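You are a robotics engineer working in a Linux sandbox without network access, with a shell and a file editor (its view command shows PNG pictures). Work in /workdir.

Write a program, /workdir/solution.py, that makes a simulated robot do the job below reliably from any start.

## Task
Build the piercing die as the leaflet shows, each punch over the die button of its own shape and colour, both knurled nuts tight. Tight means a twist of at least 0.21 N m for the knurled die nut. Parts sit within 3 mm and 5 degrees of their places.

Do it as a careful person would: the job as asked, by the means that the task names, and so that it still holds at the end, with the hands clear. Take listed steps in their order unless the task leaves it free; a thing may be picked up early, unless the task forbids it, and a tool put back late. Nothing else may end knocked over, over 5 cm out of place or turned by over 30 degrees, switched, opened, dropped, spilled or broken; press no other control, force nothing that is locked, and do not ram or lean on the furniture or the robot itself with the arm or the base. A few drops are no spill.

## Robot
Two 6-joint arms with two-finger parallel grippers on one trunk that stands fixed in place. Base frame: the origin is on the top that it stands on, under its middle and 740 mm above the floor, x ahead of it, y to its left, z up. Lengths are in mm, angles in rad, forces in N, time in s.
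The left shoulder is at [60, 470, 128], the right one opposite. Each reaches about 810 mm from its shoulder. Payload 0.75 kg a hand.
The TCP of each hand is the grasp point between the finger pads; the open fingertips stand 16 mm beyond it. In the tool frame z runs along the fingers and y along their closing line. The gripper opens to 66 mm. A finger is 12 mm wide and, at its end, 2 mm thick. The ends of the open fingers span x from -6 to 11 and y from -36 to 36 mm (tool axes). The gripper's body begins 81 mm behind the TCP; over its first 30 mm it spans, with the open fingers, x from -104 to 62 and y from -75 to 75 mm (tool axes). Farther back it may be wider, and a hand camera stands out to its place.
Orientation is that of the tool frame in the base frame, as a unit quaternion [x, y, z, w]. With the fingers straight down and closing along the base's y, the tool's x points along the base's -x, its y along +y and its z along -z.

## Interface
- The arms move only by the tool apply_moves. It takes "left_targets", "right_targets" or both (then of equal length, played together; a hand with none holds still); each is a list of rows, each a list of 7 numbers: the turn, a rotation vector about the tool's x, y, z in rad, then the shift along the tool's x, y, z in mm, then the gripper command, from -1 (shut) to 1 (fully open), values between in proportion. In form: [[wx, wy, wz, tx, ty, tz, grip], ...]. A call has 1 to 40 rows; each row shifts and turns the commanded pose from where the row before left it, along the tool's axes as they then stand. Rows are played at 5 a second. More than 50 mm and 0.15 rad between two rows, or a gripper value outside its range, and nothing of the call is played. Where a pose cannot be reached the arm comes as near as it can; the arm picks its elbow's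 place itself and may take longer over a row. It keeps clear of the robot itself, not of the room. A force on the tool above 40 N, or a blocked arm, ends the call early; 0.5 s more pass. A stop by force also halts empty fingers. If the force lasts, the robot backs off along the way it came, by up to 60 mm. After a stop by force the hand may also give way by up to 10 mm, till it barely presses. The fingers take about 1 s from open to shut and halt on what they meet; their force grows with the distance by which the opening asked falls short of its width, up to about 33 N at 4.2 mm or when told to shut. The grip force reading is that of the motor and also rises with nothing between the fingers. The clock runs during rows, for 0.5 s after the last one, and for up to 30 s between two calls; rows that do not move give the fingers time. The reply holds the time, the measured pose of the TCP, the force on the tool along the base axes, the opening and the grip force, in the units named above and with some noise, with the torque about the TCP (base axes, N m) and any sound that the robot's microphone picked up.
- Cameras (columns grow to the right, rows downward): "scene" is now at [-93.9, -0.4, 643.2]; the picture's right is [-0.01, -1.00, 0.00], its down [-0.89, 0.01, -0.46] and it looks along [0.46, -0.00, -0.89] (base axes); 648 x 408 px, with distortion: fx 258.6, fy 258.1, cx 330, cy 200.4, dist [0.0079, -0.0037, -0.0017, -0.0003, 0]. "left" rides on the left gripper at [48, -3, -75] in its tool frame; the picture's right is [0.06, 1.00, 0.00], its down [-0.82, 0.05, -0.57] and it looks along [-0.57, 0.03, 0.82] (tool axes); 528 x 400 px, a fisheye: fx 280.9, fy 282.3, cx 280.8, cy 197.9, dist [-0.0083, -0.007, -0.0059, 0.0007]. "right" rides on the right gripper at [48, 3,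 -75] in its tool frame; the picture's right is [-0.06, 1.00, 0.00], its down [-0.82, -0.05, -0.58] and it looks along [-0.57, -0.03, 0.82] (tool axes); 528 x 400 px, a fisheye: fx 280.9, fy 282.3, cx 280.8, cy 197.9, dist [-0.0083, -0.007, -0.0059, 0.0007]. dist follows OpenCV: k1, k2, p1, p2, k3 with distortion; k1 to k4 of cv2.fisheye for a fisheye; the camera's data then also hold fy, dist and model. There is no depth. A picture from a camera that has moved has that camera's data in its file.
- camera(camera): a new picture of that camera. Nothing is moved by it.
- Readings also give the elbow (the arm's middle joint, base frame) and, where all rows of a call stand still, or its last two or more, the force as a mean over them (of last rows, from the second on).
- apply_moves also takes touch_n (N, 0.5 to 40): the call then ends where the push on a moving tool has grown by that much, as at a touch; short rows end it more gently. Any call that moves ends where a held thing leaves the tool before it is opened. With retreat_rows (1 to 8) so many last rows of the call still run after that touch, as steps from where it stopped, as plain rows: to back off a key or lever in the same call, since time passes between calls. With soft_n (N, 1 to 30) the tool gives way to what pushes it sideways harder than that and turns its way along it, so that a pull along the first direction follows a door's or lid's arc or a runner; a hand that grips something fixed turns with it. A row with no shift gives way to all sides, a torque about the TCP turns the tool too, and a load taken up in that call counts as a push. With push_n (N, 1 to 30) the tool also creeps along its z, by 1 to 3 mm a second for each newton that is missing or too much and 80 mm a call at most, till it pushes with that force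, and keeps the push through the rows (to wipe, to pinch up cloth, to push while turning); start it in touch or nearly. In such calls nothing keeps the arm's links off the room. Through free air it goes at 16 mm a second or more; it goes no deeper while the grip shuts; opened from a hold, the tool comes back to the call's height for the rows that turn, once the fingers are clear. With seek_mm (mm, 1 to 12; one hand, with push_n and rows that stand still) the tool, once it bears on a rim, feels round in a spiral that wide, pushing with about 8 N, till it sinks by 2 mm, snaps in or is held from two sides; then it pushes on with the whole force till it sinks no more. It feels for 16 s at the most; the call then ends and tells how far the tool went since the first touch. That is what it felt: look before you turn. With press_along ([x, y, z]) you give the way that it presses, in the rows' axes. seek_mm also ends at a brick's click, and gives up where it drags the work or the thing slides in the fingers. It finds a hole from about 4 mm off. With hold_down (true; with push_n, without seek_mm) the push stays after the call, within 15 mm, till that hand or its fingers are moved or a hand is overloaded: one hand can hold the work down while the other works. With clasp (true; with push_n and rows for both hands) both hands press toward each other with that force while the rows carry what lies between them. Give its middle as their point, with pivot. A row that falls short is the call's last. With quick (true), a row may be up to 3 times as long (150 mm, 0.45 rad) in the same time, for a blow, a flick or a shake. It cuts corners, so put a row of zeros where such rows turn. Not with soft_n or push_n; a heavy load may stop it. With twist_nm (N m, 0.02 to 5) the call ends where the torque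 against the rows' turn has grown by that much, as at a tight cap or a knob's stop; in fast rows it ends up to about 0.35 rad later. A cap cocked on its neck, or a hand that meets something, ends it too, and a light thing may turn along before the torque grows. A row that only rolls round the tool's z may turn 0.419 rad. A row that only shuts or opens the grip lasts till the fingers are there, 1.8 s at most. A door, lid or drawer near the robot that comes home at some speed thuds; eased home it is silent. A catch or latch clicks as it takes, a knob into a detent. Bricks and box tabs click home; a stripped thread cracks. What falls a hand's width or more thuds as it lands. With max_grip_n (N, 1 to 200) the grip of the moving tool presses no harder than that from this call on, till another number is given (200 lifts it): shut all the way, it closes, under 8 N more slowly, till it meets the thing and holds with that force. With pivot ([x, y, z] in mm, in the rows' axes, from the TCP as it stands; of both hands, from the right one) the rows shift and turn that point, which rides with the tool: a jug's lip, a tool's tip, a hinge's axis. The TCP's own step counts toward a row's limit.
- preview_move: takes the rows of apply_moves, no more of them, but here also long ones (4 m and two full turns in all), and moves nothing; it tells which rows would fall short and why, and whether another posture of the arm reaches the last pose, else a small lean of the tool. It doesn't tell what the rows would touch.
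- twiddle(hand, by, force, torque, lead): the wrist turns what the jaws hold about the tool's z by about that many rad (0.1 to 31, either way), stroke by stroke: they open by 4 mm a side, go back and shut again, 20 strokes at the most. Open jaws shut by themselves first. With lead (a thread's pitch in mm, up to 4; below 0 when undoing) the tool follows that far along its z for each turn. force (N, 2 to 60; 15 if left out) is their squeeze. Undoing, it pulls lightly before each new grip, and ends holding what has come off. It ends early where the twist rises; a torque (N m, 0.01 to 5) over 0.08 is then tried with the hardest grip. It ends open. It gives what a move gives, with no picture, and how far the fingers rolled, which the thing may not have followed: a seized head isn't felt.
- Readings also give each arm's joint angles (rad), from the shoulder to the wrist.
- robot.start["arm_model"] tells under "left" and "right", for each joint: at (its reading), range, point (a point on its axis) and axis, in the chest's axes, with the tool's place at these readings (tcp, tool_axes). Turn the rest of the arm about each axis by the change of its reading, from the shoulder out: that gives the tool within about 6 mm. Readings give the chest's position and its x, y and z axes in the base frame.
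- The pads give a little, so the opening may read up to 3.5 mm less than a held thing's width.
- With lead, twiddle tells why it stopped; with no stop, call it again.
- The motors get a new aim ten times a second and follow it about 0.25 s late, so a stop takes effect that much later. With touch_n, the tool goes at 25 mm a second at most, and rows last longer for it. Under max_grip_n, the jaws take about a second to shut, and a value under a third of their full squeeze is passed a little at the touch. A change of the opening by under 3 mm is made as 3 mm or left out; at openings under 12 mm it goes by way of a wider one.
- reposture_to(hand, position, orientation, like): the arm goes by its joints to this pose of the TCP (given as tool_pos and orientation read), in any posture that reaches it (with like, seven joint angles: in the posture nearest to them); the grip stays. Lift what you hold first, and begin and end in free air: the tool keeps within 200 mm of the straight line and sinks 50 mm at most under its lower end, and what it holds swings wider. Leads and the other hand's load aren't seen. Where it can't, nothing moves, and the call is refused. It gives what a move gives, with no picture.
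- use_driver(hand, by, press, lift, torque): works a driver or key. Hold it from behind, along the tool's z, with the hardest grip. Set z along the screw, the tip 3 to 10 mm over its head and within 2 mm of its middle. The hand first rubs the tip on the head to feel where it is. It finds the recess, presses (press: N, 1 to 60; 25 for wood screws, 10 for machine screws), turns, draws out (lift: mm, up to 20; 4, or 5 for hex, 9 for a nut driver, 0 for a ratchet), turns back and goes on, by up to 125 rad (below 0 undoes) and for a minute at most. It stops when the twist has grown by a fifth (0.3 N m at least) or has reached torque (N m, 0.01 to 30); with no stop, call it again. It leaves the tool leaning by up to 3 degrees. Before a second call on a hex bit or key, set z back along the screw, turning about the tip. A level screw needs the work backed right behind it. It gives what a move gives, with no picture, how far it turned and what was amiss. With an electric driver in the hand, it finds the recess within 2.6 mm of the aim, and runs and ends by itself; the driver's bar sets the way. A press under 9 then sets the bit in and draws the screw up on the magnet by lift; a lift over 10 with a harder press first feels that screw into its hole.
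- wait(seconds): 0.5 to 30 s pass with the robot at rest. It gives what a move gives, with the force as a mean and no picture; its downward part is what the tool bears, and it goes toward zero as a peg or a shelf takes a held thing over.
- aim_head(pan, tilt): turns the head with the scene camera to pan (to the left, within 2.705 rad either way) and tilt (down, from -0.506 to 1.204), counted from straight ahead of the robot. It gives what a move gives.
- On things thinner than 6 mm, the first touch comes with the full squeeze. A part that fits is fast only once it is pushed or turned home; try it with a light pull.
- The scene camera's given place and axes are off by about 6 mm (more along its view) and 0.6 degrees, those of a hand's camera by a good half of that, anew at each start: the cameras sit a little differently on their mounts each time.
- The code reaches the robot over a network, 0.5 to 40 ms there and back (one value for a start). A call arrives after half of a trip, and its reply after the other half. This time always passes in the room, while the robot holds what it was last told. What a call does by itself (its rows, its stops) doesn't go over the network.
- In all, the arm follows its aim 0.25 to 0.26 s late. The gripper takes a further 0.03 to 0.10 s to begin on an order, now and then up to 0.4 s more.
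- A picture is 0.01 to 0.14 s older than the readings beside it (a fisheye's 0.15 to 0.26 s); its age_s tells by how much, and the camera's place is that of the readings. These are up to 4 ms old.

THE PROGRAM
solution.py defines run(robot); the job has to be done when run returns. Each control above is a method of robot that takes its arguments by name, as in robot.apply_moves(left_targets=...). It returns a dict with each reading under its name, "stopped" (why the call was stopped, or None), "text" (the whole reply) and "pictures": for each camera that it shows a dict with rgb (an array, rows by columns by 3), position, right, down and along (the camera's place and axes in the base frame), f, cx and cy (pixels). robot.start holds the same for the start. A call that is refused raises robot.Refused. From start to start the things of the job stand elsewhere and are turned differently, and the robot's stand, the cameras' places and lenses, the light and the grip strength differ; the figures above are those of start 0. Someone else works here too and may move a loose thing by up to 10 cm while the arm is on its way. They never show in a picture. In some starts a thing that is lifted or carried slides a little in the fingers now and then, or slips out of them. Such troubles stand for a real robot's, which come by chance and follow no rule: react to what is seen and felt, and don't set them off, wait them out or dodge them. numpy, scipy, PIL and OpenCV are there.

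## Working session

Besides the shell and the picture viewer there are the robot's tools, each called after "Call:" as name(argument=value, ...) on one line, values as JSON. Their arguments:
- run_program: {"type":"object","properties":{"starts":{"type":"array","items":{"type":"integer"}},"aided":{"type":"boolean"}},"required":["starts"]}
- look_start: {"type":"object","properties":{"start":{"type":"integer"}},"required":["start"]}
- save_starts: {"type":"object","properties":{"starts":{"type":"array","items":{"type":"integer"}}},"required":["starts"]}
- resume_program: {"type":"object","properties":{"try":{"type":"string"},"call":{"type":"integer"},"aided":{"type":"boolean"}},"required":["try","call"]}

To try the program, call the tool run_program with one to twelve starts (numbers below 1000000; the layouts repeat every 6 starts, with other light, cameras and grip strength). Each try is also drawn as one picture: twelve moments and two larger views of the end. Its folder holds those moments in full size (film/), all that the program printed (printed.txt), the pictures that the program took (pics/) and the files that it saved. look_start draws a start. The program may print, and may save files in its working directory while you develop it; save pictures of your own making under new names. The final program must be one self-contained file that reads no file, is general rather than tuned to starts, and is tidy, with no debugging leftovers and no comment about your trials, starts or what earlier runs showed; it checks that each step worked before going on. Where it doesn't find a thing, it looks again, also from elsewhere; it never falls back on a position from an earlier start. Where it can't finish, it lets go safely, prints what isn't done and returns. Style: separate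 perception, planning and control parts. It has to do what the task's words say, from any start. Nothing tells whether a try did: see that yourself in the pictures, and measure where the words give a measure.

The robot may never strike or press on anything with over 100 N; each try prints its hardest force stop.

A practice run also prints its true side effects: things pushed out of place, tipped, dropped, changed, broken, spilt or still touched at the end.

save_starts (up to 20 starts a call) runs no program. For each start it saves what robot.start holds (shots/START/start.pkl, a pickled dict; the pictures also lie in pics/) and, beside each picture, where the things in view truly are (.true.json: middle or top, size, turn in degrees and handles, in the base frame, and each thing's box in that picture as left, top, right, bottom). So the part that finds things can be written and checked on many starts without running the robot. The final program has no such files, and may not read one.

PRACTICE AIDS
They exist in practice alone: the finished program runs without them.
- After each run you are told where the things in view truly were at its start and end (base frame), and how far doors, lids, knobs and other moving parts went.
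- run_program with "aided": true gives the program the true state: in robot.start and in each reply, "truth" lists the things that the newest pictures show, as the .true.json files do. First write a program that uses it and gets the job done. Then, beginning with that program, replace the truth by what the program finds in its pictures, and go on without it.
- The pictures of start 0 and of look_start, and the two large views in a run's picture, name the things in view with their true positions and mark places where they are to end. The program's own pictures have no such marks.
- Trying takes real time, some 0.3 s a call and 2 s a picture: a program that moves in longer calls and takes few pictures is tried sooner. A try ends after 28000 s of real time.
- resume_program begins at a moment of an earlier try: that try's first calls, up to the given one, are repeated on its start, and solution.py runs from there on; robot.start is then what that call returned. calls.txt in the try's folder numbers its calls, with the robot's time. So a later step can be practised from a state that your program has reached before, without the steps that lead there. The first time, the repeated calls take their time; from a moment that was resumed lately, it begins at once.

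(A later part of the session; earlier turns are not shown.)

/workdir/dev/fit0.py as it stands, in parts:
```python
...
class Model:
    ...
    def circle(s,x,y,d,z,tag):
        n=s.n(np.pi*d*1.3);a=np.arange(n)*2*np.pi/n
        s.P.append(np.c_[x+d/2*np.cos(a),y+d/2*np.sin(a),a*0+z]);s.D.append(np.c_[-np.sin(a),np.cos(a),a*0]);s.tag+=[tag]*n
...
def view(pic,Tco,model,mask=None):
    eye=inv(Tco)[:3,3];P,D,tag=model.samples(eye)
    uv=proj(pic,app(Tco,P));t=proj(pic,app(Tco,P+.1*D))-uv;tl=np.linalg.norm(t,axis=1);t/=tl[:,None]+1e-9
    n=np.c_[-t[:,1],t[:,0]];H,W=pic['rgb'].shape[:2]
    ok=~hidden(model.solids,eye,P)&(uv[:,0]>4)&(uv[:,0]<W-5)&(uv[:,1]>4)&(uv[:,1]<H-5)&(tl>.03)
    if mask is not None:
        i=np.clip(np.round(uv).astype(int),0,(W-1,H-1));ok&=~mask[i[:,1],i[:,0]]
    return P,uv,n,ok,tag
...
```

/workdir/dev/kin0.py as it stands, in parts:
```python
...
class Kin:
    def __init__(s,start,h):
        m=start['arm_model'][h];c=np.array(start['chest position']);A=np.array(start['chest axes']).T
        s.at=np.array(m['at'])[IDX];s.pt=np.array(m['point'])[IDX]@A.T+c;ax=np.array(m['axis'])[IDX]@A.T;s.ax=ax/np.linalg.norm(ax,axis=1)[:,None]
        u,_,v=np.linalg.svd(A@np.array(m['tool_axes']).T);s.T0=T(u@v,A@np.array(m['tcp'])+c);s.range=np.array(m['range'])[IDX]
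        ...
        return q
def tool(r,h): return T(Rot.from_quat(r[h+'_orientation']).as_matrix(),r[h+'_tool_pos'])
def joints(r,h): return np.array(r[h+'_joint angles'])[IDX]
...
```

View /workdir/pics/m.png

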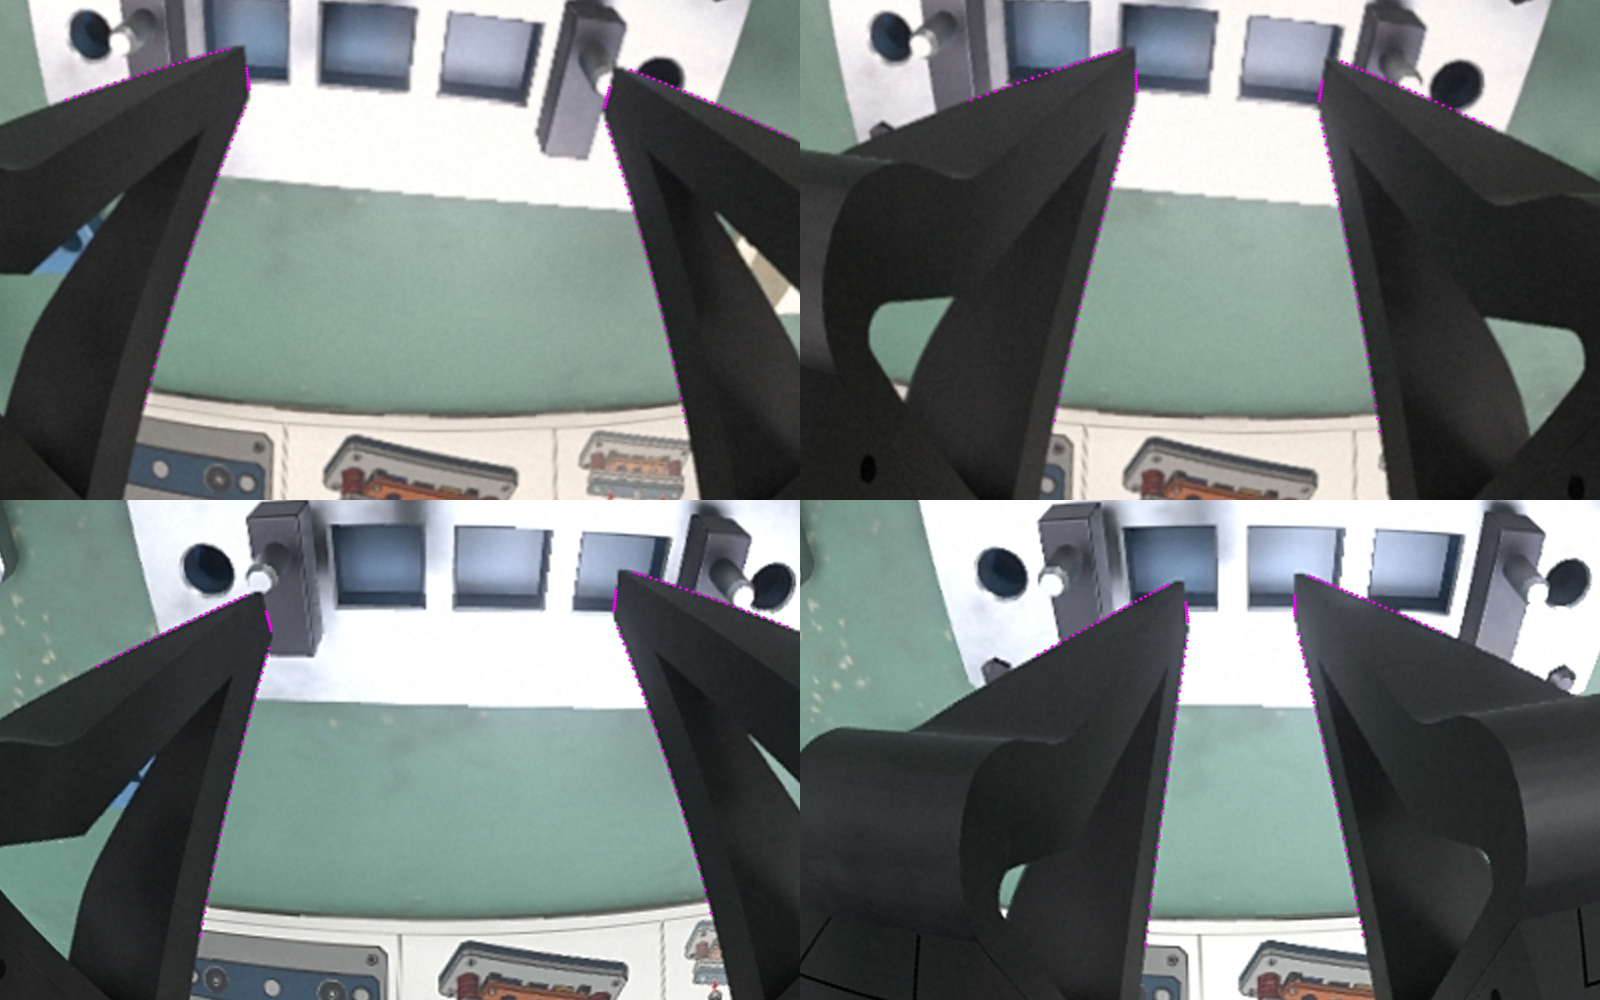

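```bash
mkdir -p /workdir/src; cd /workdir/src; cat > 00_head.py <<'EOF'
"""Assemble the piercing die with two soft arms, guided by their cameras.

Lengths are in mm and angles in rad.  A pose is a 4 x 4 matrix, a twist is a
shift followed by a rotation vector.  The die's frame has x along the base
(round station at -x, cross station at +x), the stripper pins at -y and its
origin on the table.

Sections: geometry, part models, perception, arm model, planning, control, job.
"""
from collections import namedtuple
from functools import cached_property, lru_cache

import cv2
import numpy as np
from scipy.ndimage import gaussian_filter1d
from scipy.spatial import ConvexHull

DEG = np.pi / 180
UP = np.array([0.0, 0.0, 1.0])


class Setback(Exception):
    """A step did not work out; it may be tried again."""


# ================================================================= geometry

def frame(rotation=None, position=(0, 0, 0)):
    pose = np.eye(4)
    if rotation is not None:
        pose[:3, :3] = rotation
    pose[:3, 3] = position
    return pose


def rotation_of(vector):
    return cv2.Rodrigues(np.array(vector, float))[0]


def vector_of(rotation):
    skew = np.array([rotation[2, 1] - rotation[1, 2], rotation[0, 2] - rotation[2, 0],
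                     rotation[1, 0] - rotation[0, 1]]) / 2
    sine, cosine = np.linalg.norm(skew), (np.trace(rotation) - 1) / 2
    if sine > 1e-4:
        return skew / sine * np.arctan2(sine, cosine)
    return skew if cosine > 0 else cv2.Rodrigues(np.array(rotation))[0].ravel()


def nearest_rotation(matrix):
    left, _, right = np.linalg.svd(matrix)
    return left @ right


def quaternion_rotation(quaternion):
    axis, sine = np.array(quaternion[:3], float), np.linalg.norm(quaternion[:3])
    return rotation_of(axis * 2 * np.arctan2(sine, quaternion[3]) / max(sine, 1e-12))


def rotation_quaternion(rotation):
    vector = vector_of(rotation)
    angle = np.linalg.norm(vector)
    return [*(vector * np.sin(angle / 2) / max(angle, 1e-12)).tolist(), float(np.cos(angle / 2))]


def shift(x=0.0, y=0.0, z=0.0):
    return frame(position=(x, y, z))


def turn(x=0.0, y=0.0, z=0.0):
    return frame(rotation_of((x, y, z)))


def planar(x, y, yaw=0.0, z=0.0):
    return frame(rotation_of((0, 0, yaw)), (x, y, z))


def invert(pose):
    return frame(pose[:3, :3].T, -pose[:3, :3].T @ pose[:3, 3])


def carry(pose, points):
    return np.asarray(points, float) @ pose[:3, :3].T + pose[:3, 3]


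def from_twist(twist):
    return frame(rotation_of(twist[3:]), twist[:3])


def to_twist(pose):
    return np.r_[pose[:3, 3], vector_of(pose[:3, :3])]


def about(pivot, twist):
    """The motion that applies a twist in the axes of a pivot frame."""
    return pivot @ from_twist(twist) @ invert(pivot)


def adjoint(pose):
    """Maps small twists from a frame's own axes to its parent's."""
    rotation, (x, y, z) = pose[:3, :3], pose[:3, 3]
    matrix = np.zeros((6, 6))
    matrix[:3, :3] = matrix[3:, 3:] = rotation
    matrix[:3, 3:] = np.array([[0, -z, y], [z, 0, -x], [-y, x, 0]]) @ rotation
    return matrix


def heading(pose):
    """The turn about the vertical, read from the y axis so that a lean does not matter."""
    return np.arctan2(-pose[0, 1], pose[1, 1])


def tilt(pose):
    return np.arccos(np.clip(pose[2, 2], -1, 1))


def wrap(angle, period=2 * np.pi):
    return (angle + period / 2) % period - period / 2


def distance(first, second):
    return float(np.linalg.norm(first[:3, 3] - second[:3, 3]))


def spread(across, up, lean, yaw):
    """Covariance of a twist from its standard deviations."""
    return np.diag(np.array([across, across, up, lean, lean, yaw]) ** 2 + 1e-10)

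EOF
cat > 10_shapes.py <<'EOF'

# ============================================================== part models

BASE_TOP, BLOCK_TOP, PIN_TOP = 22.0, 35.0, 50.0
STATION_X = {'round': -34.0, 'diamond': 0.0, 'cross': 34.0}
PILLAR_X, STUD_X, PIN_X, PIN_Y = 84.5, 57.5, 58.0, -10.0
BEVEL = 0.6


def rectangle(length, width, corner=0.0, x=0.0, y=0.0):
    a, b = length / 2, width / 2
    half = [(a, corner - b), (a, b - corner), (a - corner, b), (corner - a, b)] if corner \
        else [(a, -b), (a, b)]
    return np.vstack([half, -np.array(half)]) + (x, y)


def polygon(diameter, sides, x=0.0, y=0.0, phase=0.0):
    angles = phase + np.arange(sides) * 2 * np.pi / sides
    return np.c_[np.cos(angles), np.sin(angles)] * diameter / 2 + (x, y)


def cross(span, arm, x=0.0):
    a, b = span / 2, arm / 2
    half = [(a, -b), (a, b), (b, b), (b, a), (-b, a), (-b, b)]
    return np.vstack([half, -np.array(half)]) + (x, 0)


Solid = namedtuple('Solid', 'normals offsets centre radius')
Edges = namedtuple('Edges', 'points tangents rises labels')


def convex(corners):
    """The convex solid that has these corners."""
    corners = np.asarray(corners, float)
    planes = np.unique(np.round(ConvexHull(corners).equations, 5) + 0.0, axis=0)
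    centre = (corners.min(0) + corners.max(0)) / 2
    return Solid(planes[:, :3], -planes[:, 3], centre, np.linalg.norm(corners - centre, axis=1).max())


class Shape:
    """The visible edges of a thing, and the convex solids that it fills."""

    def __init__(self, spacing=1.5):
        self.spacing = spacing
        self.pieces, self.rods, self.solids, self.corners = [], [], [], []

    def _add(self, points, tangents, rise, label):
        count = len(points)
        self.pieces.append(Edges(points, tangents, np.full(count, float(rise)), np.full(count, label)))

    def line(self, start, end, rise=0.0, label='edge'):
        """A straight edge; rise is the height of a parallel edge that may be taken for it."""
        start, end = np.array(start, float), np.array(end, float)
        length = np.linalg.norm(end - start)
        count = max(1, int((length - 2) / self.spacing))
        along = (1 + (length - 2) * (np.arange(count) + 0.5) / count) / length
        self._add(start + along[:, None] * (end - start),
                  np.tile((end - start) / length, (count, 1)), rise, label)

    def outline(self, corners, z, rise=0.0, label='edge'):
        for start, end in zip(corners, np.roll(corners, -1, 0)):
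            self.line((*start, z), (*end, z), rise, label)

    def rim(self, diameter, z, x=0.0, y=0.0, rise=0.0, label='edge'):
        count = max(12, int(np.pi * diameter / self.spacing))
        ring = polygon(2, count)
        self._add(np.c_[ring * diameter / 2 + (x, y), np.full(count, z)],
                  np.c_[-ring[:, 1], ring[:, 0], np.zeros(count)], rise, label)

    def fill(self, corners, low, high):
        self.hull([(*corner, z) for corner in corners for z in (low, high)])

    def hull(self, corners):
        self.solids.append(convex(corners))
        self.corners.extend(corners)

    def block(self, corners, low, high, uprights=True, label='edge'):
        self.outline(corners, high, label=label)
        self.outline(corners, low, high - low, label)
        self.fill(corners, low, high)
        for corner in corners if uprights else ():
            self.line((*corner, low), (*corner, high), label=label)

    def plate(self, length, width, corner, height):
        """A slab with cut corners and a bevel round its top."""
        top = rectangle(length - 2 * BEVEL, width - 2 * BEVEL, corner)
        self.outline(top, height)
        self.outline(rectangle(length, width, corner), BEVEL, height)
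        self.fill(top, 0, height)

    def rod(self, diameter, low, high, x=0.0, y=0.0, top=None, foot=None, label='edge'):
        """A cylinder; top and foot are the diameters of its end faces, 0 if they don't show."""
        top, foot = (diameter if end is None else end for end in (top, foot))
        if top:
            self.rim(top, high, x, y, label=label)
        if foot:
            self.rim(foot, low, x, y, high - low, label)
        self.rods.append((x, y, diameter / 2, low, high, label))
        self.fill(polygon(diameter, 16, x, y), low, high)

    def station(self, kind, z, x=0.0, play=0.0):
        """The opening that a punch goes through."""
        if kind == 'round':
            self.rim(14.8 + play, z, x, label=kind)
        elif kind == 'diamond':
            self.outline(polygon(18.6 + 1.4 * play, 4, x), z, label=kind)
        else:
            self.outline(cross(16.7 + play, 8.2 + play, x), z, label=kind)

    @cached_property
    def fixed_edges(self):
        return Edges(*(np.concatenate(column) for column in zip(*self.pieces)))

    def edges(self, eye):
        """All edges, with the outlines of the cylinders as they look from eye."""
        pieces = [self.fixed_edges]
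        for x, y, radius, low, high, label in self.rods:
            away = max(np.hypot(eye[0] - x, eye[1] - y), 1.001 * radius)
            bearing = np.arctan2(eye[1] - y, eye[0] - x)
            heights = np.arange(low + 1.5, high - 1, self.spacing)
            count = len(heights)
            for angle in bearing + np.arccos(radius / away) * np.array([-1, 1]):
                foot = (x + radius * np.cos(angle), y + radius * np.sin(angle))
                pieces.append(Edges(np.c_[np.tile(foot, (count, 1)), heights], np.tile(UP, (count, 1)),
                                    np.zeros(count), np.full(count, label)))
        return Edges(*(np.concatenate(column) for column in zip(*pieces)))

    @cached_property
    def bounds(self):
        return np.min(self.corners, 0), np.max(self.corners, 0)

    @property
    def middle(self):
        return np.mean(self.bounds, 0)

    @property
    def height(self):
        return self.bounds[1][2]


def base_shape():
    shape = Shape(2.0)
    shape.plate(216, 96, 7.6, BASE_TOP)
    for x in STATION_X.values():
        shape.outline(rectangle(25.9, 25.9, x=x), BASE_TOP, label='pocket')
    for side in (-1, 1):
        shape.rim(16.9, BASE_TOP, side * PILLAR_X, label='bore')
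        shape.block(rectangle(13.3, 41.4, x=side * PIN_X), BASE_TOP, BLOCK_TOP)
        shape.rim(5.6, PIN_TOP, side * PIN_X, PIN_Y, label='pin')
        shape.fill(polygon(7, 8, side * PIN_X, PIN_Y), BLOCK_TOP, PIN_TOP)
        for y in (-36, 36):
            shape.block(polygon(11.5, 6, side * 96, y, np.pi / 2), BASE_TOP, BASE_TOP + 4, False, 'bolt')
    return shape


def rack_shape():
    shape = Shape(2.0)
    shape.plate(206, 36, 3.0, 33)
    return shape


def pillar_shape():
    shape = Shape()
    shape.rod(16, 0, 101, top=14, foot=15)
    return shape


def button_shape(kind):
    shape = Shape(1.2)
    shape.block(rectangle(24, 24), 0, 20)
    shape.station(kind, 20)
    return shape


def stripper_shape():
    shape = Shape()
    shape.plate(132, 42, 3.7, 10)
    for kind, x in STATION_X.items():
        shape.station(kind, 10, x)
    for side in (-1, 1):
        shape.rim(8.7, 10, side * PIN_X, PIN_Y, label='pin')
    return shape


def spring_shape():
    shape = Shape(1.2)
    shape.rod(27, 0, 45)
    shape.rim(18, 45, label='bore')
    return shape


def punch_plate_shape():
    shape = Shape()
    shape.plate(202, 40, 5.6, 12)
    for kind, x in STATION_X.items():
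        shape.station(kind, 12, x)
    for side in (-1, 1):
        shape.rim(17, 12, side * PILLAR_X, label='bore')
        shape.rod(7.5, 12, 46, side * STUD_X, top=6.5, foot=0, label='stud')
    return shape


def punch_shape(kind):
    shape = Shape(1.0)
    shape.rod(22, 42, 50)
    if kind == 'round':
        shape.rod(14, 0, 42, top=0, label='shank')
    else:
        shape.block(polygon(17.4, 4) if kind == 'diamond' else rectangle(15.8, 7.2), 0, 42, label='shank')
    if kind == 'cross':
        shape.block(rectangle(7.2, 15.8), 0, 42, label='shank')
    return shape


def shoe_shape():
    shape = Shape()
    shape.plate(202, 40, 5.6, 12)
    for side in (-1, 1):
        shape.rim(17, 12, side * PILLAR_X, label='bore')
        shape.rim(9.6, 12, side * STUD_X, label='bore')
    shape.rod(17, 12, 33, label='shank')
    return shape


def nut_shape():
    shape = Shape(1.2)
    shape.rod(27.5, 0, 19)
    shape.rim(9, 19, label='bore')
    return shape


@lru_cache(maxsize=128)
def finger_shape(gap):
    """Both fingers in the tool's frame; the solids are a little oversize."""
    shape = Shape()
    for side in (-1, 1):
        def at(x, y, z):
            return (x, side * (y + gap / 2), z)
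        shape.line(at(2, 0, 16), at(-5, 0, 16.4))
        shape.line(at(-5, 0, 16.4), at(-25.5, 5.6, -40))
        shape.line(at(4.9, 1.7, 16), at(12, 17.5, -20))
        shape.hull([at(x, y, 17) for x in (-6, 6) for y in (-0.5, 2.7)]
                   + [at(x, y, -22) for x in (-20, 13.5) for y in (3.2, 19.5)]
                   + [at(x, y, -38) for x in (-26, 17) for y in (4.8, 23)])
        shape.hull([at(x, y, -38) for x in (-26, 20) for y in (4.8, 24)]
                   + [at(x, y, z) for x in (-31, 30) for y in (5.5, 27) for z in (-46, -62)])
    return shape

EOF
cat > 20_perception.py <<'EOF'

# =============================================================== perception

Body = namedtuple('Body', 'shape pose')
Fit = namedtuple('Fit', 'pose quality count information scores')
Seen = namedtuple('Seen', 'points pixels normals labels')
ORIENTATIONS = 8


def blocked(bodies, eye, points):
    """Which points lie behind or inside one of the bodies, seen from eye."""
    hidden = np.zeros(len(points), bool)
    for shape, pose in bodies:
        back = invert(pose)
        start = carry(back, eye)
        rays = carry(back, points) - start
        lengths = (rays ** 2).sum(1)
        for solid in shape.solids:
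            towards = solid.centre - start
            reach = np.clip(rays @ towards / lengths, 0, 1)
            near = np.flatnonzero(((rays * reach[:, None] - towards) ** 2).sum(1) < solid.radius ** 2)
            if len(near):
                speed = rays[near] @ solid.normals.T
                speed[np.abs(speed) < 1e-9] = 1e-9
                meets = (solid.offsets - 0.2 - solid.normals @ start) / speed
                enter = np.where(speed < 0, meets, 0).max(1)
                leave = np.where(speed > 0, meets, 1).min(1)
                hidden[near] |= np.maximum(enter, 0) < np.minimum(leave, 1)
    return hidden


class View:
    """One picture, the place that it was taken from, and what of the robot stands in the way."""

    def __init__(self, picture, pose=None, screens=()):
        self.picture = picture
        self.image = picture['rgb'].astype(np.float32)
        self.pose = self.stated_pose(picture) if pose is None else pose
        self.screens = list(screens)
        self._ridges = {}

    @staticmethod
    def stated_pose(picture):
        axes = np.array([picture['right'], picture['down'], picture['along']]).T
        return frame(nearest_rotation(axes), picture['position'])

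    def project(self, points):
        x, y, z = np.moveaxis(carry(invert(self.pose), points), -1, 0)
        picture = self.picture
        k = picture.get('dist', np.zeros(5))
        if picture.get('model') == 'fisheye':
            radius = np.hypot(x, y) + 1e-9
            angle = np.minimum(np.arctan2(radius, z), 1.5)
            a2 = angle * angle
            scale = angle * (1 + a2 * (k[0] + a2 * (k[1] + a2 * (k[2] + a2 * k[3])))) / radius
            u, v = x * scale, y * scale
        else:
            x, y = (np.clip(side / np.maximum(z, 1e-3), -2.5, 2.5) for side in (x, y))
            r2 = x * x + y * y
            scale = 1 + r2 * (k[0] + r2 * (k[1] + r2 * k[4]))
            u = x * scale + 2 * k[2] * x * y + k[3] * (r2 + 2 * x * x)
            v = y * scale + k[2] * (r2 + 2 * y * y) + 2 * k[3] * x * y
        return np.stack([picture['f'] * u + picture['cx'],
                         picture.get('fy', picture['f']) * v + picture['cy']], -1)

    def covers(self, pixels, margin=4):
        rows, columns = self.image.shape[:2]
        inside = ((pixels > margin) & (pixels < (columns - 1 - margin, rows - 1 - margin))).all(-1)
        if self.picture.get('model') == 'fisheye':
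            off_centre = pixels - (self.picture['cx'], self.picture['cy'])
            inside &= np.linalg.norm(off_centre, axis=-1) < 0.98 * self.picture['f'] - margin
        return inside

    def shows(self, points, others=()):
        return self.covers(self.project(points)) & ~blocked([*self.screens, *others], self.pose[:3, 3], points)

    def colours(self, pixels):
        grid = np.atleast_2d(pixels[..., 0]).astype(np.float32), np.atleast_2d(pixels[..., 1]).astype(np.float32)
        values = cv2.remap(self.image, *grid, cv2.INTER_CUBIC, borderMode=cv2.BORDER_REPLICATE)
        return values.reshape(*pixels.shape[:-1], 3)

    def edges_of(self, shape, pose, others=()):
        """The edges of a shape that this view would show if it stood at pose."""
        edges = shape.edges(carry(invert(pose), self.pose[:3, 3]))
        points = carry(pose, edges.points)
        pixels = self.project(points)
        along = self.project(carry(pose, edges.points + 0.1 * edges.tangents)) - pixels
        length = np.linalg.norm(along, axis=1)
        normals = np.c_[-along[:, 1], along[:, 0]] / (length[:, None] + 1e-9)
        apart = ((self.project(points + np.outer(edges.rises, pose[:3, 2])) - pixels) * normals).sum(1)
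        keep = np.flatnonzero(self.covers(pixels) & (length > 0.015) & ((edges.rises == 0) | (np.abs(apart) > 3)))
        keep = keep[~blocked([Body(shape, pose), *self.screens, *others], self.pose[:3, 3], points[keep])]
        return Seen(points[keep], pixels[keep], normals[keep], edges.labels[keep])

    def nearest_edges(self, pixels, normals, reach):
        """Offset and strength of the likeliest brightness step along each normal."""
        steps = np.arange(-reach - 2, reach + 2.01, 0.5)
        line = pixels[:, None] + steps[None, :, None] * normals[:, None]
        sideways = (normals[:, ::-1] * (1, -1))[:, None]
        profile = sum(self.colours(line + side * sideways) for side in (-1, 0, 1)) / 3
        slope = np.linalg.norm(gaussian_filter1d(profile, 1.0, axis=1, order=1), axis=2) * 2
        peaks = np.zeros(slope.shape, bool)
        peaks[:, 1:-1] = (slope[:, 1:-1] > slope[:, :-2]) & (slope[:, 1:-1] >= slope[:, 2:])
        peaks &= (slope > 4) & (np.abs(steps) <= reach)
        merit = np.where(peaks, np.sqrt(slope) * np.exp(-0.5 * (steps / (0.7 * reach)) ** 2), 0)
        rows, best = np.arange(len(pixels)), np.clip(merit.argmax(1), 1, len(steps) - 2)
        before, peak, after = (slope[rows, best + k] for k in (-1, 0, 1))
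        bend = np.minimum(before - 2 * peak + after, -1e-6)
        found = merit.max(1) > 0
        return np.where(found, steps[best] + 0.25 * (before - after) / bend, 0), np.where(found, peak, 0)

    def ridges(self, slack):
        """Per direction, how clearly an edge runs within slack pixels of each pixel."""
        if slack not in self._ridges:
            smooth = cv2.GaussianBlur(self.image, (0, 0), 0.9)
            gx, gy = cv2.Sobel(smooth, -1, 1, 0) / 8, cv2.Sobel(smooth, -1, 0, 1) / 8
            xx, yy, xy = (gx * gx).sum(2), (gy * gy).sum(2), (gx * gy).sum(2)
            size = np.sqrt(xx + yy) + 1e-6
            clarity = size ** 2 / (size ** 2 + 36)
            disc = cv2.getStructuringElement(cv2.MORPH_ELLIPSE, (2 * slack + 1, 2 * slack + 1))
            maps = []
            for angle in np.arange(ORIENTATIONS) * np.pi / ORIENTATIONS:
                c, s = float(np.cos(angle)), float(np.sin(angle))
                share = (xx * c * c + 2 * xy * c * s + yy * s * s) / size ** 2
                maps.append(cv2.GaussianBlur(cv2.dilate(clarity * share ** 4, disc), (0, 0), 0.5 + 0.4 * slack))
            maps = np.array(maps)
            self._ridges[slack] = maps - 0.5 * maps.mean(0)
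        return self._ridges[slack]


def pixel_motion(view, seen, pivot):
    """How far each seen edge moves along its normal per unit of twist about pivot."""
    steps = np.r_[[0.01] * 3, [1e-4] * 3]
    return np.array([((view.project(carry(about(pivot, twist), seen.points)) - seen.pixels) * seen.normals).sum(1)
                     for twist in np.diag(steps)]).T / steps


def align(view, shape, start, expected, pivot, covariance, others=(), reaches=(4, 3, 2, 2, 1.5)):
    """Pull a shape from start onto the picture's edges, held by a Gaussian belief round expected."""
    stiffness = np.linalg.inv(covariance)
    pose = start
    for reach in reaches:
        seen = view.edges_of(shape, pose, others)
        if len(seen.points) < 8:
            return Fit(pose, 0.0, 0, np.zeros((6, 6)), {})
        offsets, strengths = view.nearest_edges(seen.pixels, seen.normals, reach)
        motion = pixel_motion(view, seen, pivot)
        strayed = to_twist(invert(pivot) @ pose @ invert(expected) @ pivot)
        step = np.zeros(6)
        for round_ in range(6):
            misses = offsets - motion @ step
            scale = reach * (0.5 if round_ < 2 else 0.28)
            weights = strengths / (strengths + 15) / (1 + (misses / scale) ** 2)
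            information = (motion.T * weights) @ motion
            step = np.linalg.solve(information + stiffness, (motion.T * weights) @ offsets - stiffness @ strayed)
        pose = about(pivot, step) @ pose
    scores = strengths ** 2 / (strengths ** 2 + 50) * np.exp(-0.5 * ((offsets - motion @ step) / 0.8) ** 2)
    by_label = {str(label): scores[seen.labels == label] for label in np.unique(seen.labels)}
    return Fit(pose, float(scores.mean()), len(scores), information, by_label)


def sweep(view, shape, expected, pivot, covariance, others=(), keep=3):
    """Try the shape all over the believed range; returns the best few poses and the grid's slack."""
    seen = view.edges_of(shape, expected, others)
    if len(seen.points) < 8:
        return [expected], 1
    seen = Seen(*(column[::max(1, len(seen.points) // 110)] for column in seen))
    motion = pixel_motion(view, seen, pivot)
    root = np.linalg.cholesky(covariance)
    power, modes = np.linalg.eigh(root.T @ motion.T @ motion @ root / len(motion))
    sizes, modes = np.sqrt(np.maximum(power[-3:], 0)), (root @ modes)[:, -3:]
    pitch = 1.3
    while np.prod(2 * np.round(3 * sizes / pitch) + 1) > 5000:
        pitch *= 1.2
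    counts = np.round(3 * sizes / pitch).astype(int)
    grid = np.stack(np.meshgrid(*(np.arange(-n, n + 1) for n in counts), indexing='ij'), -1).reshape(-1, 3)
    deviations = grid * pitch / np.maximum(sizes, 1e-6)
    twists = deviations @ modes.T
    local = carry(invert(pivot), seen.points)[None]
    swing = np.cross(twists[:, None, 3:], local)
    moved = local + twists[:, None, :3] + swing + 0.5 * np.cross(twists[:, None, 3:], swing)
    pixels = view.project(carry(pivot, moved))
    slack = int(round(0.7 * pitch))
    maps = view.ridges(slack)
    bins = np.round(np.arctan2(seen.normals[:, 1], seen.normals[:, 0]) / np.pi * ORIENTATIONS).astype(int)
    at = np.clip(np.round(pixels).astype(int), 0, (maps.shape[2] - 1, maps.shape[1] - 1))
    scores = (maps[bins % ORIENTATIONS, at[..., 1], at[..., 0]] * view.covers(pixels)).mean(1)
    scores -= 0.003 * (deviations ** 2).sum(1)
    poses, floor = [], 0.7 * scores.max()
    while len(poses) < keep and (not poses or scores.max() > floor):
        best = scores.argmax()
        poses.append(about(pivot, twists[best]) @ expected)
        scores[np.abs(grid - grid[best]).max(1) <= 2] = -9
    return poses, slack


def locate(view, shape, expected, covariance, others=(), pivot=None):
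    """Find a shape near an expected pose.  The covariance is taken in pivot's axes, else the shape's own."""
    pivot = expected if pivot is None else pivot
    starts, slack = sweep(view, shape, expected, pivot, covariance, others)
    reaches = (*np.arange(2 + 2 * slack, 4, -2), 4, 3, 2, 2, 1.5)
    fits = [align(view, shape, start, expected, pivot, covariance, others, reaches) for start in starts]
    return max(fits, key=lambda fit: fit.quality)


def label_score(fit, *labels):
    scores = [fit.scores[label] for label in labels if label in fit.scores]
    return float(np.concatenate(scores).mean()) if scores else 0.0


def find_mount(pictures, stated):
    """The camera's pose in the fingers' frame, from pictures (with their gaps) of the fingers."""
    mount, covariance = stated, spread(4, 5, 0, 0)
    for picture, gap in pictures * 2:
        whole, outlines = finger_shape(round(gap, 1)), Shape()
        outlines.pieces = whole.pieces
        fit = locate(View(picture, mount), outlines, np.eye(4), covariance)
        if fit.quality > 0.4:
            posterior = np.linalg.inv(np.linalg.inv(covariance) + fit.information)
            mount, covariance = invert(fit.pose) @ mount, posterior + spread(0.1, 0.1, 0, 0)
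    return mount

EOF
cat > 30_arm.py <<'EOF'

# ================================================================ arm model

JOINTS = [0, 1, 3, 4, 5, 6]


class Kinematics:
    """The arm as its motors tell it."""

    def __init__(self, start, side):
        model = start['arm_model'][side]
        chest = frame(np.array(start['chest axes']).T, start['chest position'])
        self.rest = np.array(model['at'])[JOINTS]
        self.limits = np.array(model['range'])[JOINTS]
        self.points = carry(chest, np.array(model['point'])[JOINTS])
        axes = np.array(model['axis'])[JOINTS] @ chest[:3, :3].T
        self.axes = axes / np.linalg.norm(axes, axis=1)[:, None]
        self.tool = chest @ frame(nearest_rotation(np.array(model['tool_axes']).T), model['tcp'])
        self.shoulder = self.points[1]
        self.wrist = carry(invert(self.tool), self.points[4])
        self.span = np.linalg.norm(self.points[2] - self.points[1]) + np.linalg.norm(self.points[4] - self.points[2])

    def chain(self, joints):
        """The tool's pose, and a point on and the direction of each joint's axis."""
        rotation, offset = np.eye(3), np.zeros(3)
        points, axes = np.empty((6, 3)), np.empty((6, 3))
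        for k, angle in enumerate(joints - self.rest):
            points[k], axes[k] = rotation @ self.points[k] + offset, rotation @ self.axes[k]
            rotation = rotation @ rotation_of(self.axes[k] * angle)
            offset = points[k] - rotation @ self.points[k]
        return frame(rotation, offset) @ self.tool, points, axes

    def pose(self, joints):
        return self.chain(joints)[0]

    def solve(self, target, seed):
        """The joints nearest to seed that put the tool at target, or None."""
        joints = np.array(seed, float)
        for _ in range(40):
            pose, points, axes = self.chain(joints)
            miss = np.r_[target[:3, 3] - pose[:3, 3], vector_of(target[:3, :3] @ pose[:3, :3].T)]
            if np.abs(miss[:3]).max() < 0.003 and np.abs(miss[3:]).max() < 2e-5:
                return joints
            jacobian = np.vstack([np.cross(axes, pose[:3, 3] - points).T, axes.T])
            step = np.linalg.solve(jacobian + 1e-9 * np.eye(6), miss)
            joints += step * min(1, 0.4 / np.abs(step).max())
        return None

    def stretch(self, target):
        """The share of its full length that the arm needs to put the tool at target."""
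        return np.linalg.norm(carry(target, self.wrist) - self.shoulder) / self.span

    def seed(self, target):
        """An elbow-up posture with the hand hanging down near target."""
        out = carry(target, self.wrist) - self.shoulder
        sense = self.axes[0][2]
        swing = np.arctan2(out[1], out[0])
        roll = sense * wrap(swing - heading(target))
        return np.array([sense * swing, 0.1, 1.5, 0.0, 1.55, roll])

    def burden(self, joints):
        """Rough torque of the arm's own weight on each joint, in N m."""
        pose, points, axes = self.chain(joints)
        masses = ((2, 0.9, 0.3 * points[1] + 0.7 * points[2]), (3, 0.5, (points[2] + points[3]) / 2),
                  (4, 0.4, (points[3] + points[4]) / 2), (6, 0.8, carry(pose, (-10, 0, -110))))
        torque = np.zeros(6)
        for count, mass, centre in masses:
            lever = centre - points[:count]
            torque[:count] += (axes[:count, 1] * lever[:, 0] - axes[:count, 0] * lever[:, 1]) * mass * 0.00981
        return torque


Sighting = namedtuple('Sighting', 'joints tool pivot information visit')


class Calibration:
    """Where the tool truly is, learnt from pictures of things whose place is known.

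    The unknowns are the joints' offsets, their give under the arm's weight, a twist
    at the arm's foot, one at the tool, and a small one that holds for the present visit only.
    """

    DOUBT = np.r_[0.025, 0.025, 0.025, 0.05, 0.05, 0.05, 1e-6, 0.001, 0.002, 0.008, 0.008, 1e-6,
                  7, 7, 1.0, 0.002, 0.002, 0.025, 1.2, 1.2, 2.0, 0.007, 0.007, 0.007,
                  0.35, 0.35, 0.35, 0.002, 0.002, 0.002]

    def __init__(self, kinematics, centre):
        self.kinematics = kinematics
        self.centre = centre
        self.values = np.zeros(len(self.DOUBT))
        self.covariance = np.diag(self.DOUBT ** 2)
        self.sightings = []
        self.visit = 0

    def _bent(self, joints):
        return joints + self.values[:6] + self.values[6:12] * self.kinematics.burden(joints)

    def _foot(self, present=True):
        return about(self.centre, self.values[12:18] + present * self.values[24:])

    def pose(self, joints, present=True):
        return self._foot(present) @ self.kinematics.pose(self._bent(joints)) @ from_twist(self.values[18:24])

    def solve(self, target, seed):
        """The readings at which the tool truly is at target, or None."""
        flange = invert(self._foot()) @ target @ invert(from_twist(self.values[18:24]))
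        bent = self.kinematics.solve(flange, seed + self.values[:6])
        return None if bent is None else 2 * bent - self._bent(bent - self.values[:6]) - self.values[:6]

    def _jacobian(self, joints, pivot, present=True):
        pose, points, axes = self.kinematics.chain(self._bent(joints))
        screws = np.vstack([np.cross(points, axes).T, axes.T])
        foot = adjoint(self.centre)
        return adjoint(invert(pivot)) @ np.hstack(
            [screws, screws * self.kinematics.burden(joints), foot, adjoint(pose), foot * present])

    def doubt(self, joints, pivot):
        """Covariance, in pivot's axes, of the error of pose(joints)."""
        jacobian = self._jacobian(joints, pivot)
        return jacobian @ self.covariance @ jacobian.T + spread(0.3, 0.3, 0.002, 0.002)

    def new_visit(self):
        self.visit += 1
        self.values[24:] = 0
        self._refit()

    def learn(self, joints, tool, pivot, information):
        self.sightings.append(Sighting(joints, tool, pivot, information, self.visit))
        self.sightings = self.sightings[:14] + self.sightings[14:][-40:]
        self._refit()

    def _refit(self):
        for _ in range(3):
            normal = np.diag(self.DOUBT ** -2.0)
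            pull = -normal @ self.values
            for joints, tool, pivot, information, visit in self.sightings:
                present = visit == self.visit
                slop = spread(0.12, 0.15, 0.0012, 0.0008) if present else spread(0.4, 0.4, 0.0025, 0.002)
                weight = information @ np.linalg.inv(np.eye(6) + slop @ information)
                miss = to_twist(invert(pivot) @ tool @ invert(self.pose(joints, present)) @ pivot)
                if len(self.sightings) > 4:
                    weight = weight / max(1.0, miss @ weight @ miss / 25)
                jacobian = self._jacobian(joints, pivot, present)
                normal += jacobian.T @ weight @ jacobian
                pull += jacobian.T @ weight @ miss
            self.covariance = np.linalg.inv(normal)
            self.values += self.covariance @ pull

EOF
cd ../dev; cat > lib.py <<'EOF'
"""dev helper: loads all src modules into one namespace"""
import glob as _g, pickle, sys, time
for _f in sorted(_g.glob('/workdir/src/*.py')): exec(compile(open(_f).read(),_f,'exec'))
np.set_printoptions(precision=2,suppress=True,linewidth=200)
def overlay(view,bodies,s=2,others=()):
    im=cv2.resize(view.picture['rgb'],None,fx=s,fy=s,interpolation=cv2.INTER_CUBIC)
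    for b in bodies:
        seen=view.edges_of(b[0],b[1],[o for o in [*bodies,*others] if o is not b])
        for u in seen.pixels: cv2.circle(im,tuple(np.round(((u+.5)*s-.5)*8).astype(int)),6,(255,0,255),-1,cv2.LINE_AA,3)
    return im
def crop(view,body,others=(),size=260,margin=12,extra=()):
    lo,hi=body[0].bounds;c=np.array([[x,y,z] for x in(lo[0],hi[0]) for y in(lo[1],hi[1]) for z in(lo[2],hi[2])])
    uv=np.clip(view.project(carry(body[1],c)),0,(527,399) if view.image.shape[1]==528 else (647,407));m=(uv.min(0)+uv.max(0))/2;r=(uv.max(0)-uv.min(0)).max()/2+margin;s=size/(2*r)
    im=cv2.warpAffine(view.picture['rgb'],np.array([[s,0,size/2-s*m[0]],[0,s,size/2-s*m[1]]]),(size,size),flags=cv2.INTER_CUBIC)
    for b,col in [(body,(255,0,255))]+[(e,(0,255,255)) for e in extra]:
        for u in view.edges_of(b[0],b[1],[o for o in (*others,body) if o is not b and o[1] is not b[1]]).pixels: cv2.circle(im,tuple(np.round(((u-m)*s+size/2)*8).astype(int)),6,col,-1,cv2.LINE_AA,3)
    return im
def tile(ims,cols,f='/workdir/pics/m.png'):
    ims=list(ims);cols=min(cols,len(ims))
    while len(ims)%cols: ims.append(np.zeros_like(ims[0]))
    cv2.imwrite(f,np.vstack([np.hstack(ims[i:i+cols]) for i in range(0,len(ims),cols)])[...,::-1])
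def put(im,t,y=12): cv2.putText(im,t,(3,y),0,.42,(0,0,0),3);cv2.putText(im,t,(3,y),0,.42,(255,255,0),1);return im
def rtool(r,h): return frame(quaternion_rotation(r[h+'_orientation']),r[h+'_tool_pos'])
def show(M): return np.r_[M[:3,3],np.degrees(vector_of(M[:3,:3]))].round(2)
EOF
cat > t_cal.py <<'EOF'
from lib import *
BASE=base_shape()
def calibrate(run,die,n=99,verbose=True):
    LL=pickle.load(open(f'/workdir/runs/{run}/log.pkl','rb'));st=LL[0]['r'];out={}
    for h in('left','right'):
        L=[l for l in LL if l['kind']=='pic' and l['cam']==h and 'ramp' not in l]
        K=Kinematics(st,h);cal=Calibration(K,die);stated=invert(rtool(L[0]['r'],h))@View.stated_pose(L[0]['pic'])
        t=time.time();mount=find_mount([(l['pic'],66.) for l in L[:3]],stated)
        if verbose:print(h,'mount',mount[:3,3]-stated[:3,3],round(time.time()-t,2))
        views=[];k=0
        for l in L:
            q=K.solve(rtool(l['r'],h),np.array(l['r'][h+'_joint angles'])[JOINTS]);tool=cal.pose(q)
            views.append((l,q))
            if distance(tool,die)>190 or k>=n:continue
            k+=1;v=View(l['pic'],tool@mount,[Body(finger_shape(66),tool)]);t=time.time()
            f=locate(v,BASE,die,cal.doubt(q,die))
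            if verbose and (k<7 or k%3==0):print(round(f.quality,2),f.count,show(invert(die)@f.pose),round(label_score(f,'pin'),2),round(label_score(f,'bolt'),2),round(time.time()-t,2))
            if f.quality>.5:cal.learn(q,die@invert(f.pose)@tool,die,f.information)
            cal.new_visit()
        if verbose:print(cal.values[:6]*1e3,cal.values[6:12]*1e3,cal.values[12:15],cal.values[18:21],np.degrees(cal.values[21:24]))
        out[h]=[View(l['pic'],cal.pose(q)@mount,[Body(finger_shape(66),cal.pose(q))]) for l,q in views]
    return out
if __name__=='__main__':
    calibrate('005_start4',planar(155,50,-90*DEG),12);calibrate('005_start0',planar(150,50,90*DEG),12)
EOF
python3 t_cal.py | sed 's/  */ /g'
```

```text
left mount [-1.57 -0.77 3.52] 0.41
0.89 518 [18.54 -5.33 4.6 -2.52 -3.83 5.05] 0.9 0.6 0.15
0.85 749 [-1.61 3.2 1.31 0.24 -0.18 0.44] 0.73 0.5 0.06
0.88 639 [-0.77 -1.07 0.52 -0.12 -0.01 -0.03] 0.65 0.65 0.06
0.85 759 [-0. 0.16 0.01 -0.1 -0.13 0.09] 0.71 0.57 0.06
0.87 574 [ 0.8 -0.08 0.02 -0.08 -0.05 -0.15] 0.59 0.57 0.05
0.92 586 [ 0.81 0.14 -0.05 0.11 -0.01 -0.12] 0.74 0.69 0.05
0.9 458 [-0.22 0.34 -0.34 -0.06 0.14 0.08] 0.71 0.56 0.05
0.89 650 [-0.14 -0.18 -0.18 -0.03 -0.03 -0.08] 0.76 0.58 0.05
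[ 9.76 2.77 11.73 -52.96 34.54 -57.49] [ 0. 0.37 -0.53 0.58 0.86 0. ] [2.73 0.73 0.44] [ 3.59 0.46 -1.42] [-0.37 0.08 0.06]
right mount [-3.65 1.69 -2.63] 0.38
0.89 559 [-4.67 7.05 -0.81 0.82 0.57 -0.26] 0.89 0.56 0.14
0.85 596 [ 2.55 0.56 -0.01 -0.41 -0.08 -0.14] 0.95 0.6 0.05
0.85 691 [ 1.36 -0.52 -0.08 -0.55 -0.03 -0.13] 0.7 0.59 0.05
0.89 608 [ 0.18 -0.37 0.1 -0.07 0.06 -0.02] 0.92 0.63 0.05
0.89 433 [-0.28 0.31 -0.4 -0.01 -0.05 0.02] 0.92 0.5 0.05
0.89 553 [-0.24 -0.25 -0.1 0.01 -0.1 0.08] 0.92 0.55 0.05
0.9 479 [-0.07 -0.2 -0.38 -0.11 -0.04 0.02] 0.96 0.64 0.06
0.85 653 [ 0.12 0.09 -0.29 -0.04 -0.02 -0.16] 0.7 0.58 0.05
[ 5.07 -0.9 3.47 -0.17 12.43 0.81] [ 0. -0.15 -0.25 1.77 2.47 -0. ] [-1.29 -0.25 0. ] [ 3.27 0.33 -0.94] [-0.31 0.16 0. ]
left mount [-8.58 0.68 9.44] 0.34
0.84 514 [ 3.71 9.28 -0.06 1.36 -0.84 0.42] 0.77 0.56 0.13
0.84 665 [ 3.56 -0.46 0.55 0.35 -0.32 0.23] 0.81 0.51 0.05
0.79 588 [ 0.29 -0.21 0.57 0.01 0.13 -0.09] 0.71 0.45 0.05
0.8 728 [-0.23 -0.18 0.28 0.12 0.11 0.11] 0.74 0.44 0.05
0.76 549 [-0.52 -0.14 0.31 -0.1 -0.04 -0.12] 0.69 0.47 0.05
0.91 573 [-0.1 -0.12 -0.43 -0.01 0.04 0.05] 0.83 0.53 0.05
0.85 560 [ 0.38 0.06 -0.42 0.01 0.06 0.14] 0.85 0.55 0.05
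0.86 588 [ 0.13 0.04 -0.17 -0.02 -0. -0.05] 0.73 0.49 0.06
[ -3.1 -0.79 7.88 -25.63 -26.13 -2.04] [ 0. 0.05 -0.8 -0.25 1.69 0. ] [-1.56 -1.59 0.19] [ 3.34 0.01 -0.39] [0.19 0.16 0. ]
right mount [-1.09 -1.15 1.21] 0.38
0.9 539 [ 3.11 -1.84 -2.08 -2.67 0.4 1.28] 0.84 0.55 0.15
0.85 631 [-1.94 -1.22 0.25 -0.15 -0.19 0.08] 0.78 0.53 0.07
0.8 626 [-0.79 -0.68 1.09 -0.25 -0.12 -0.22] 0.64 0.51 0.06
0.9 633 [-2.02 0.53 -0.89 -0.06 0.15 -0.08] 0.78 0.57 0.05
0.91 439 [ 0.58 0.31 -0.22 -0.02 0. -0.02] 0.97 0.43 0.05
0.89 524 [ 0.28 0.41 -0.16 0.05 0.07 0.14] 0.79 0.49 0.05
0.91 495 [ 0.01 -0.07 -0.35 0.12 0.18 -0.1 ] 0.91 0.53 0.05
0.88 647 [-0.11 -0.2 -0.25 0.09 0.08 -0.12] 0.75 0.48 0.05
[-26.59 1.45 -7.35 57.77 -1.91 -3.42] [ 0. 0.33 -0.14 -3.34 5.21 -0. ] [-3.71 -4.38 0.38] [ 3.55 0.15 -1.03] [ 0.48 -0.14 -0. ]
```

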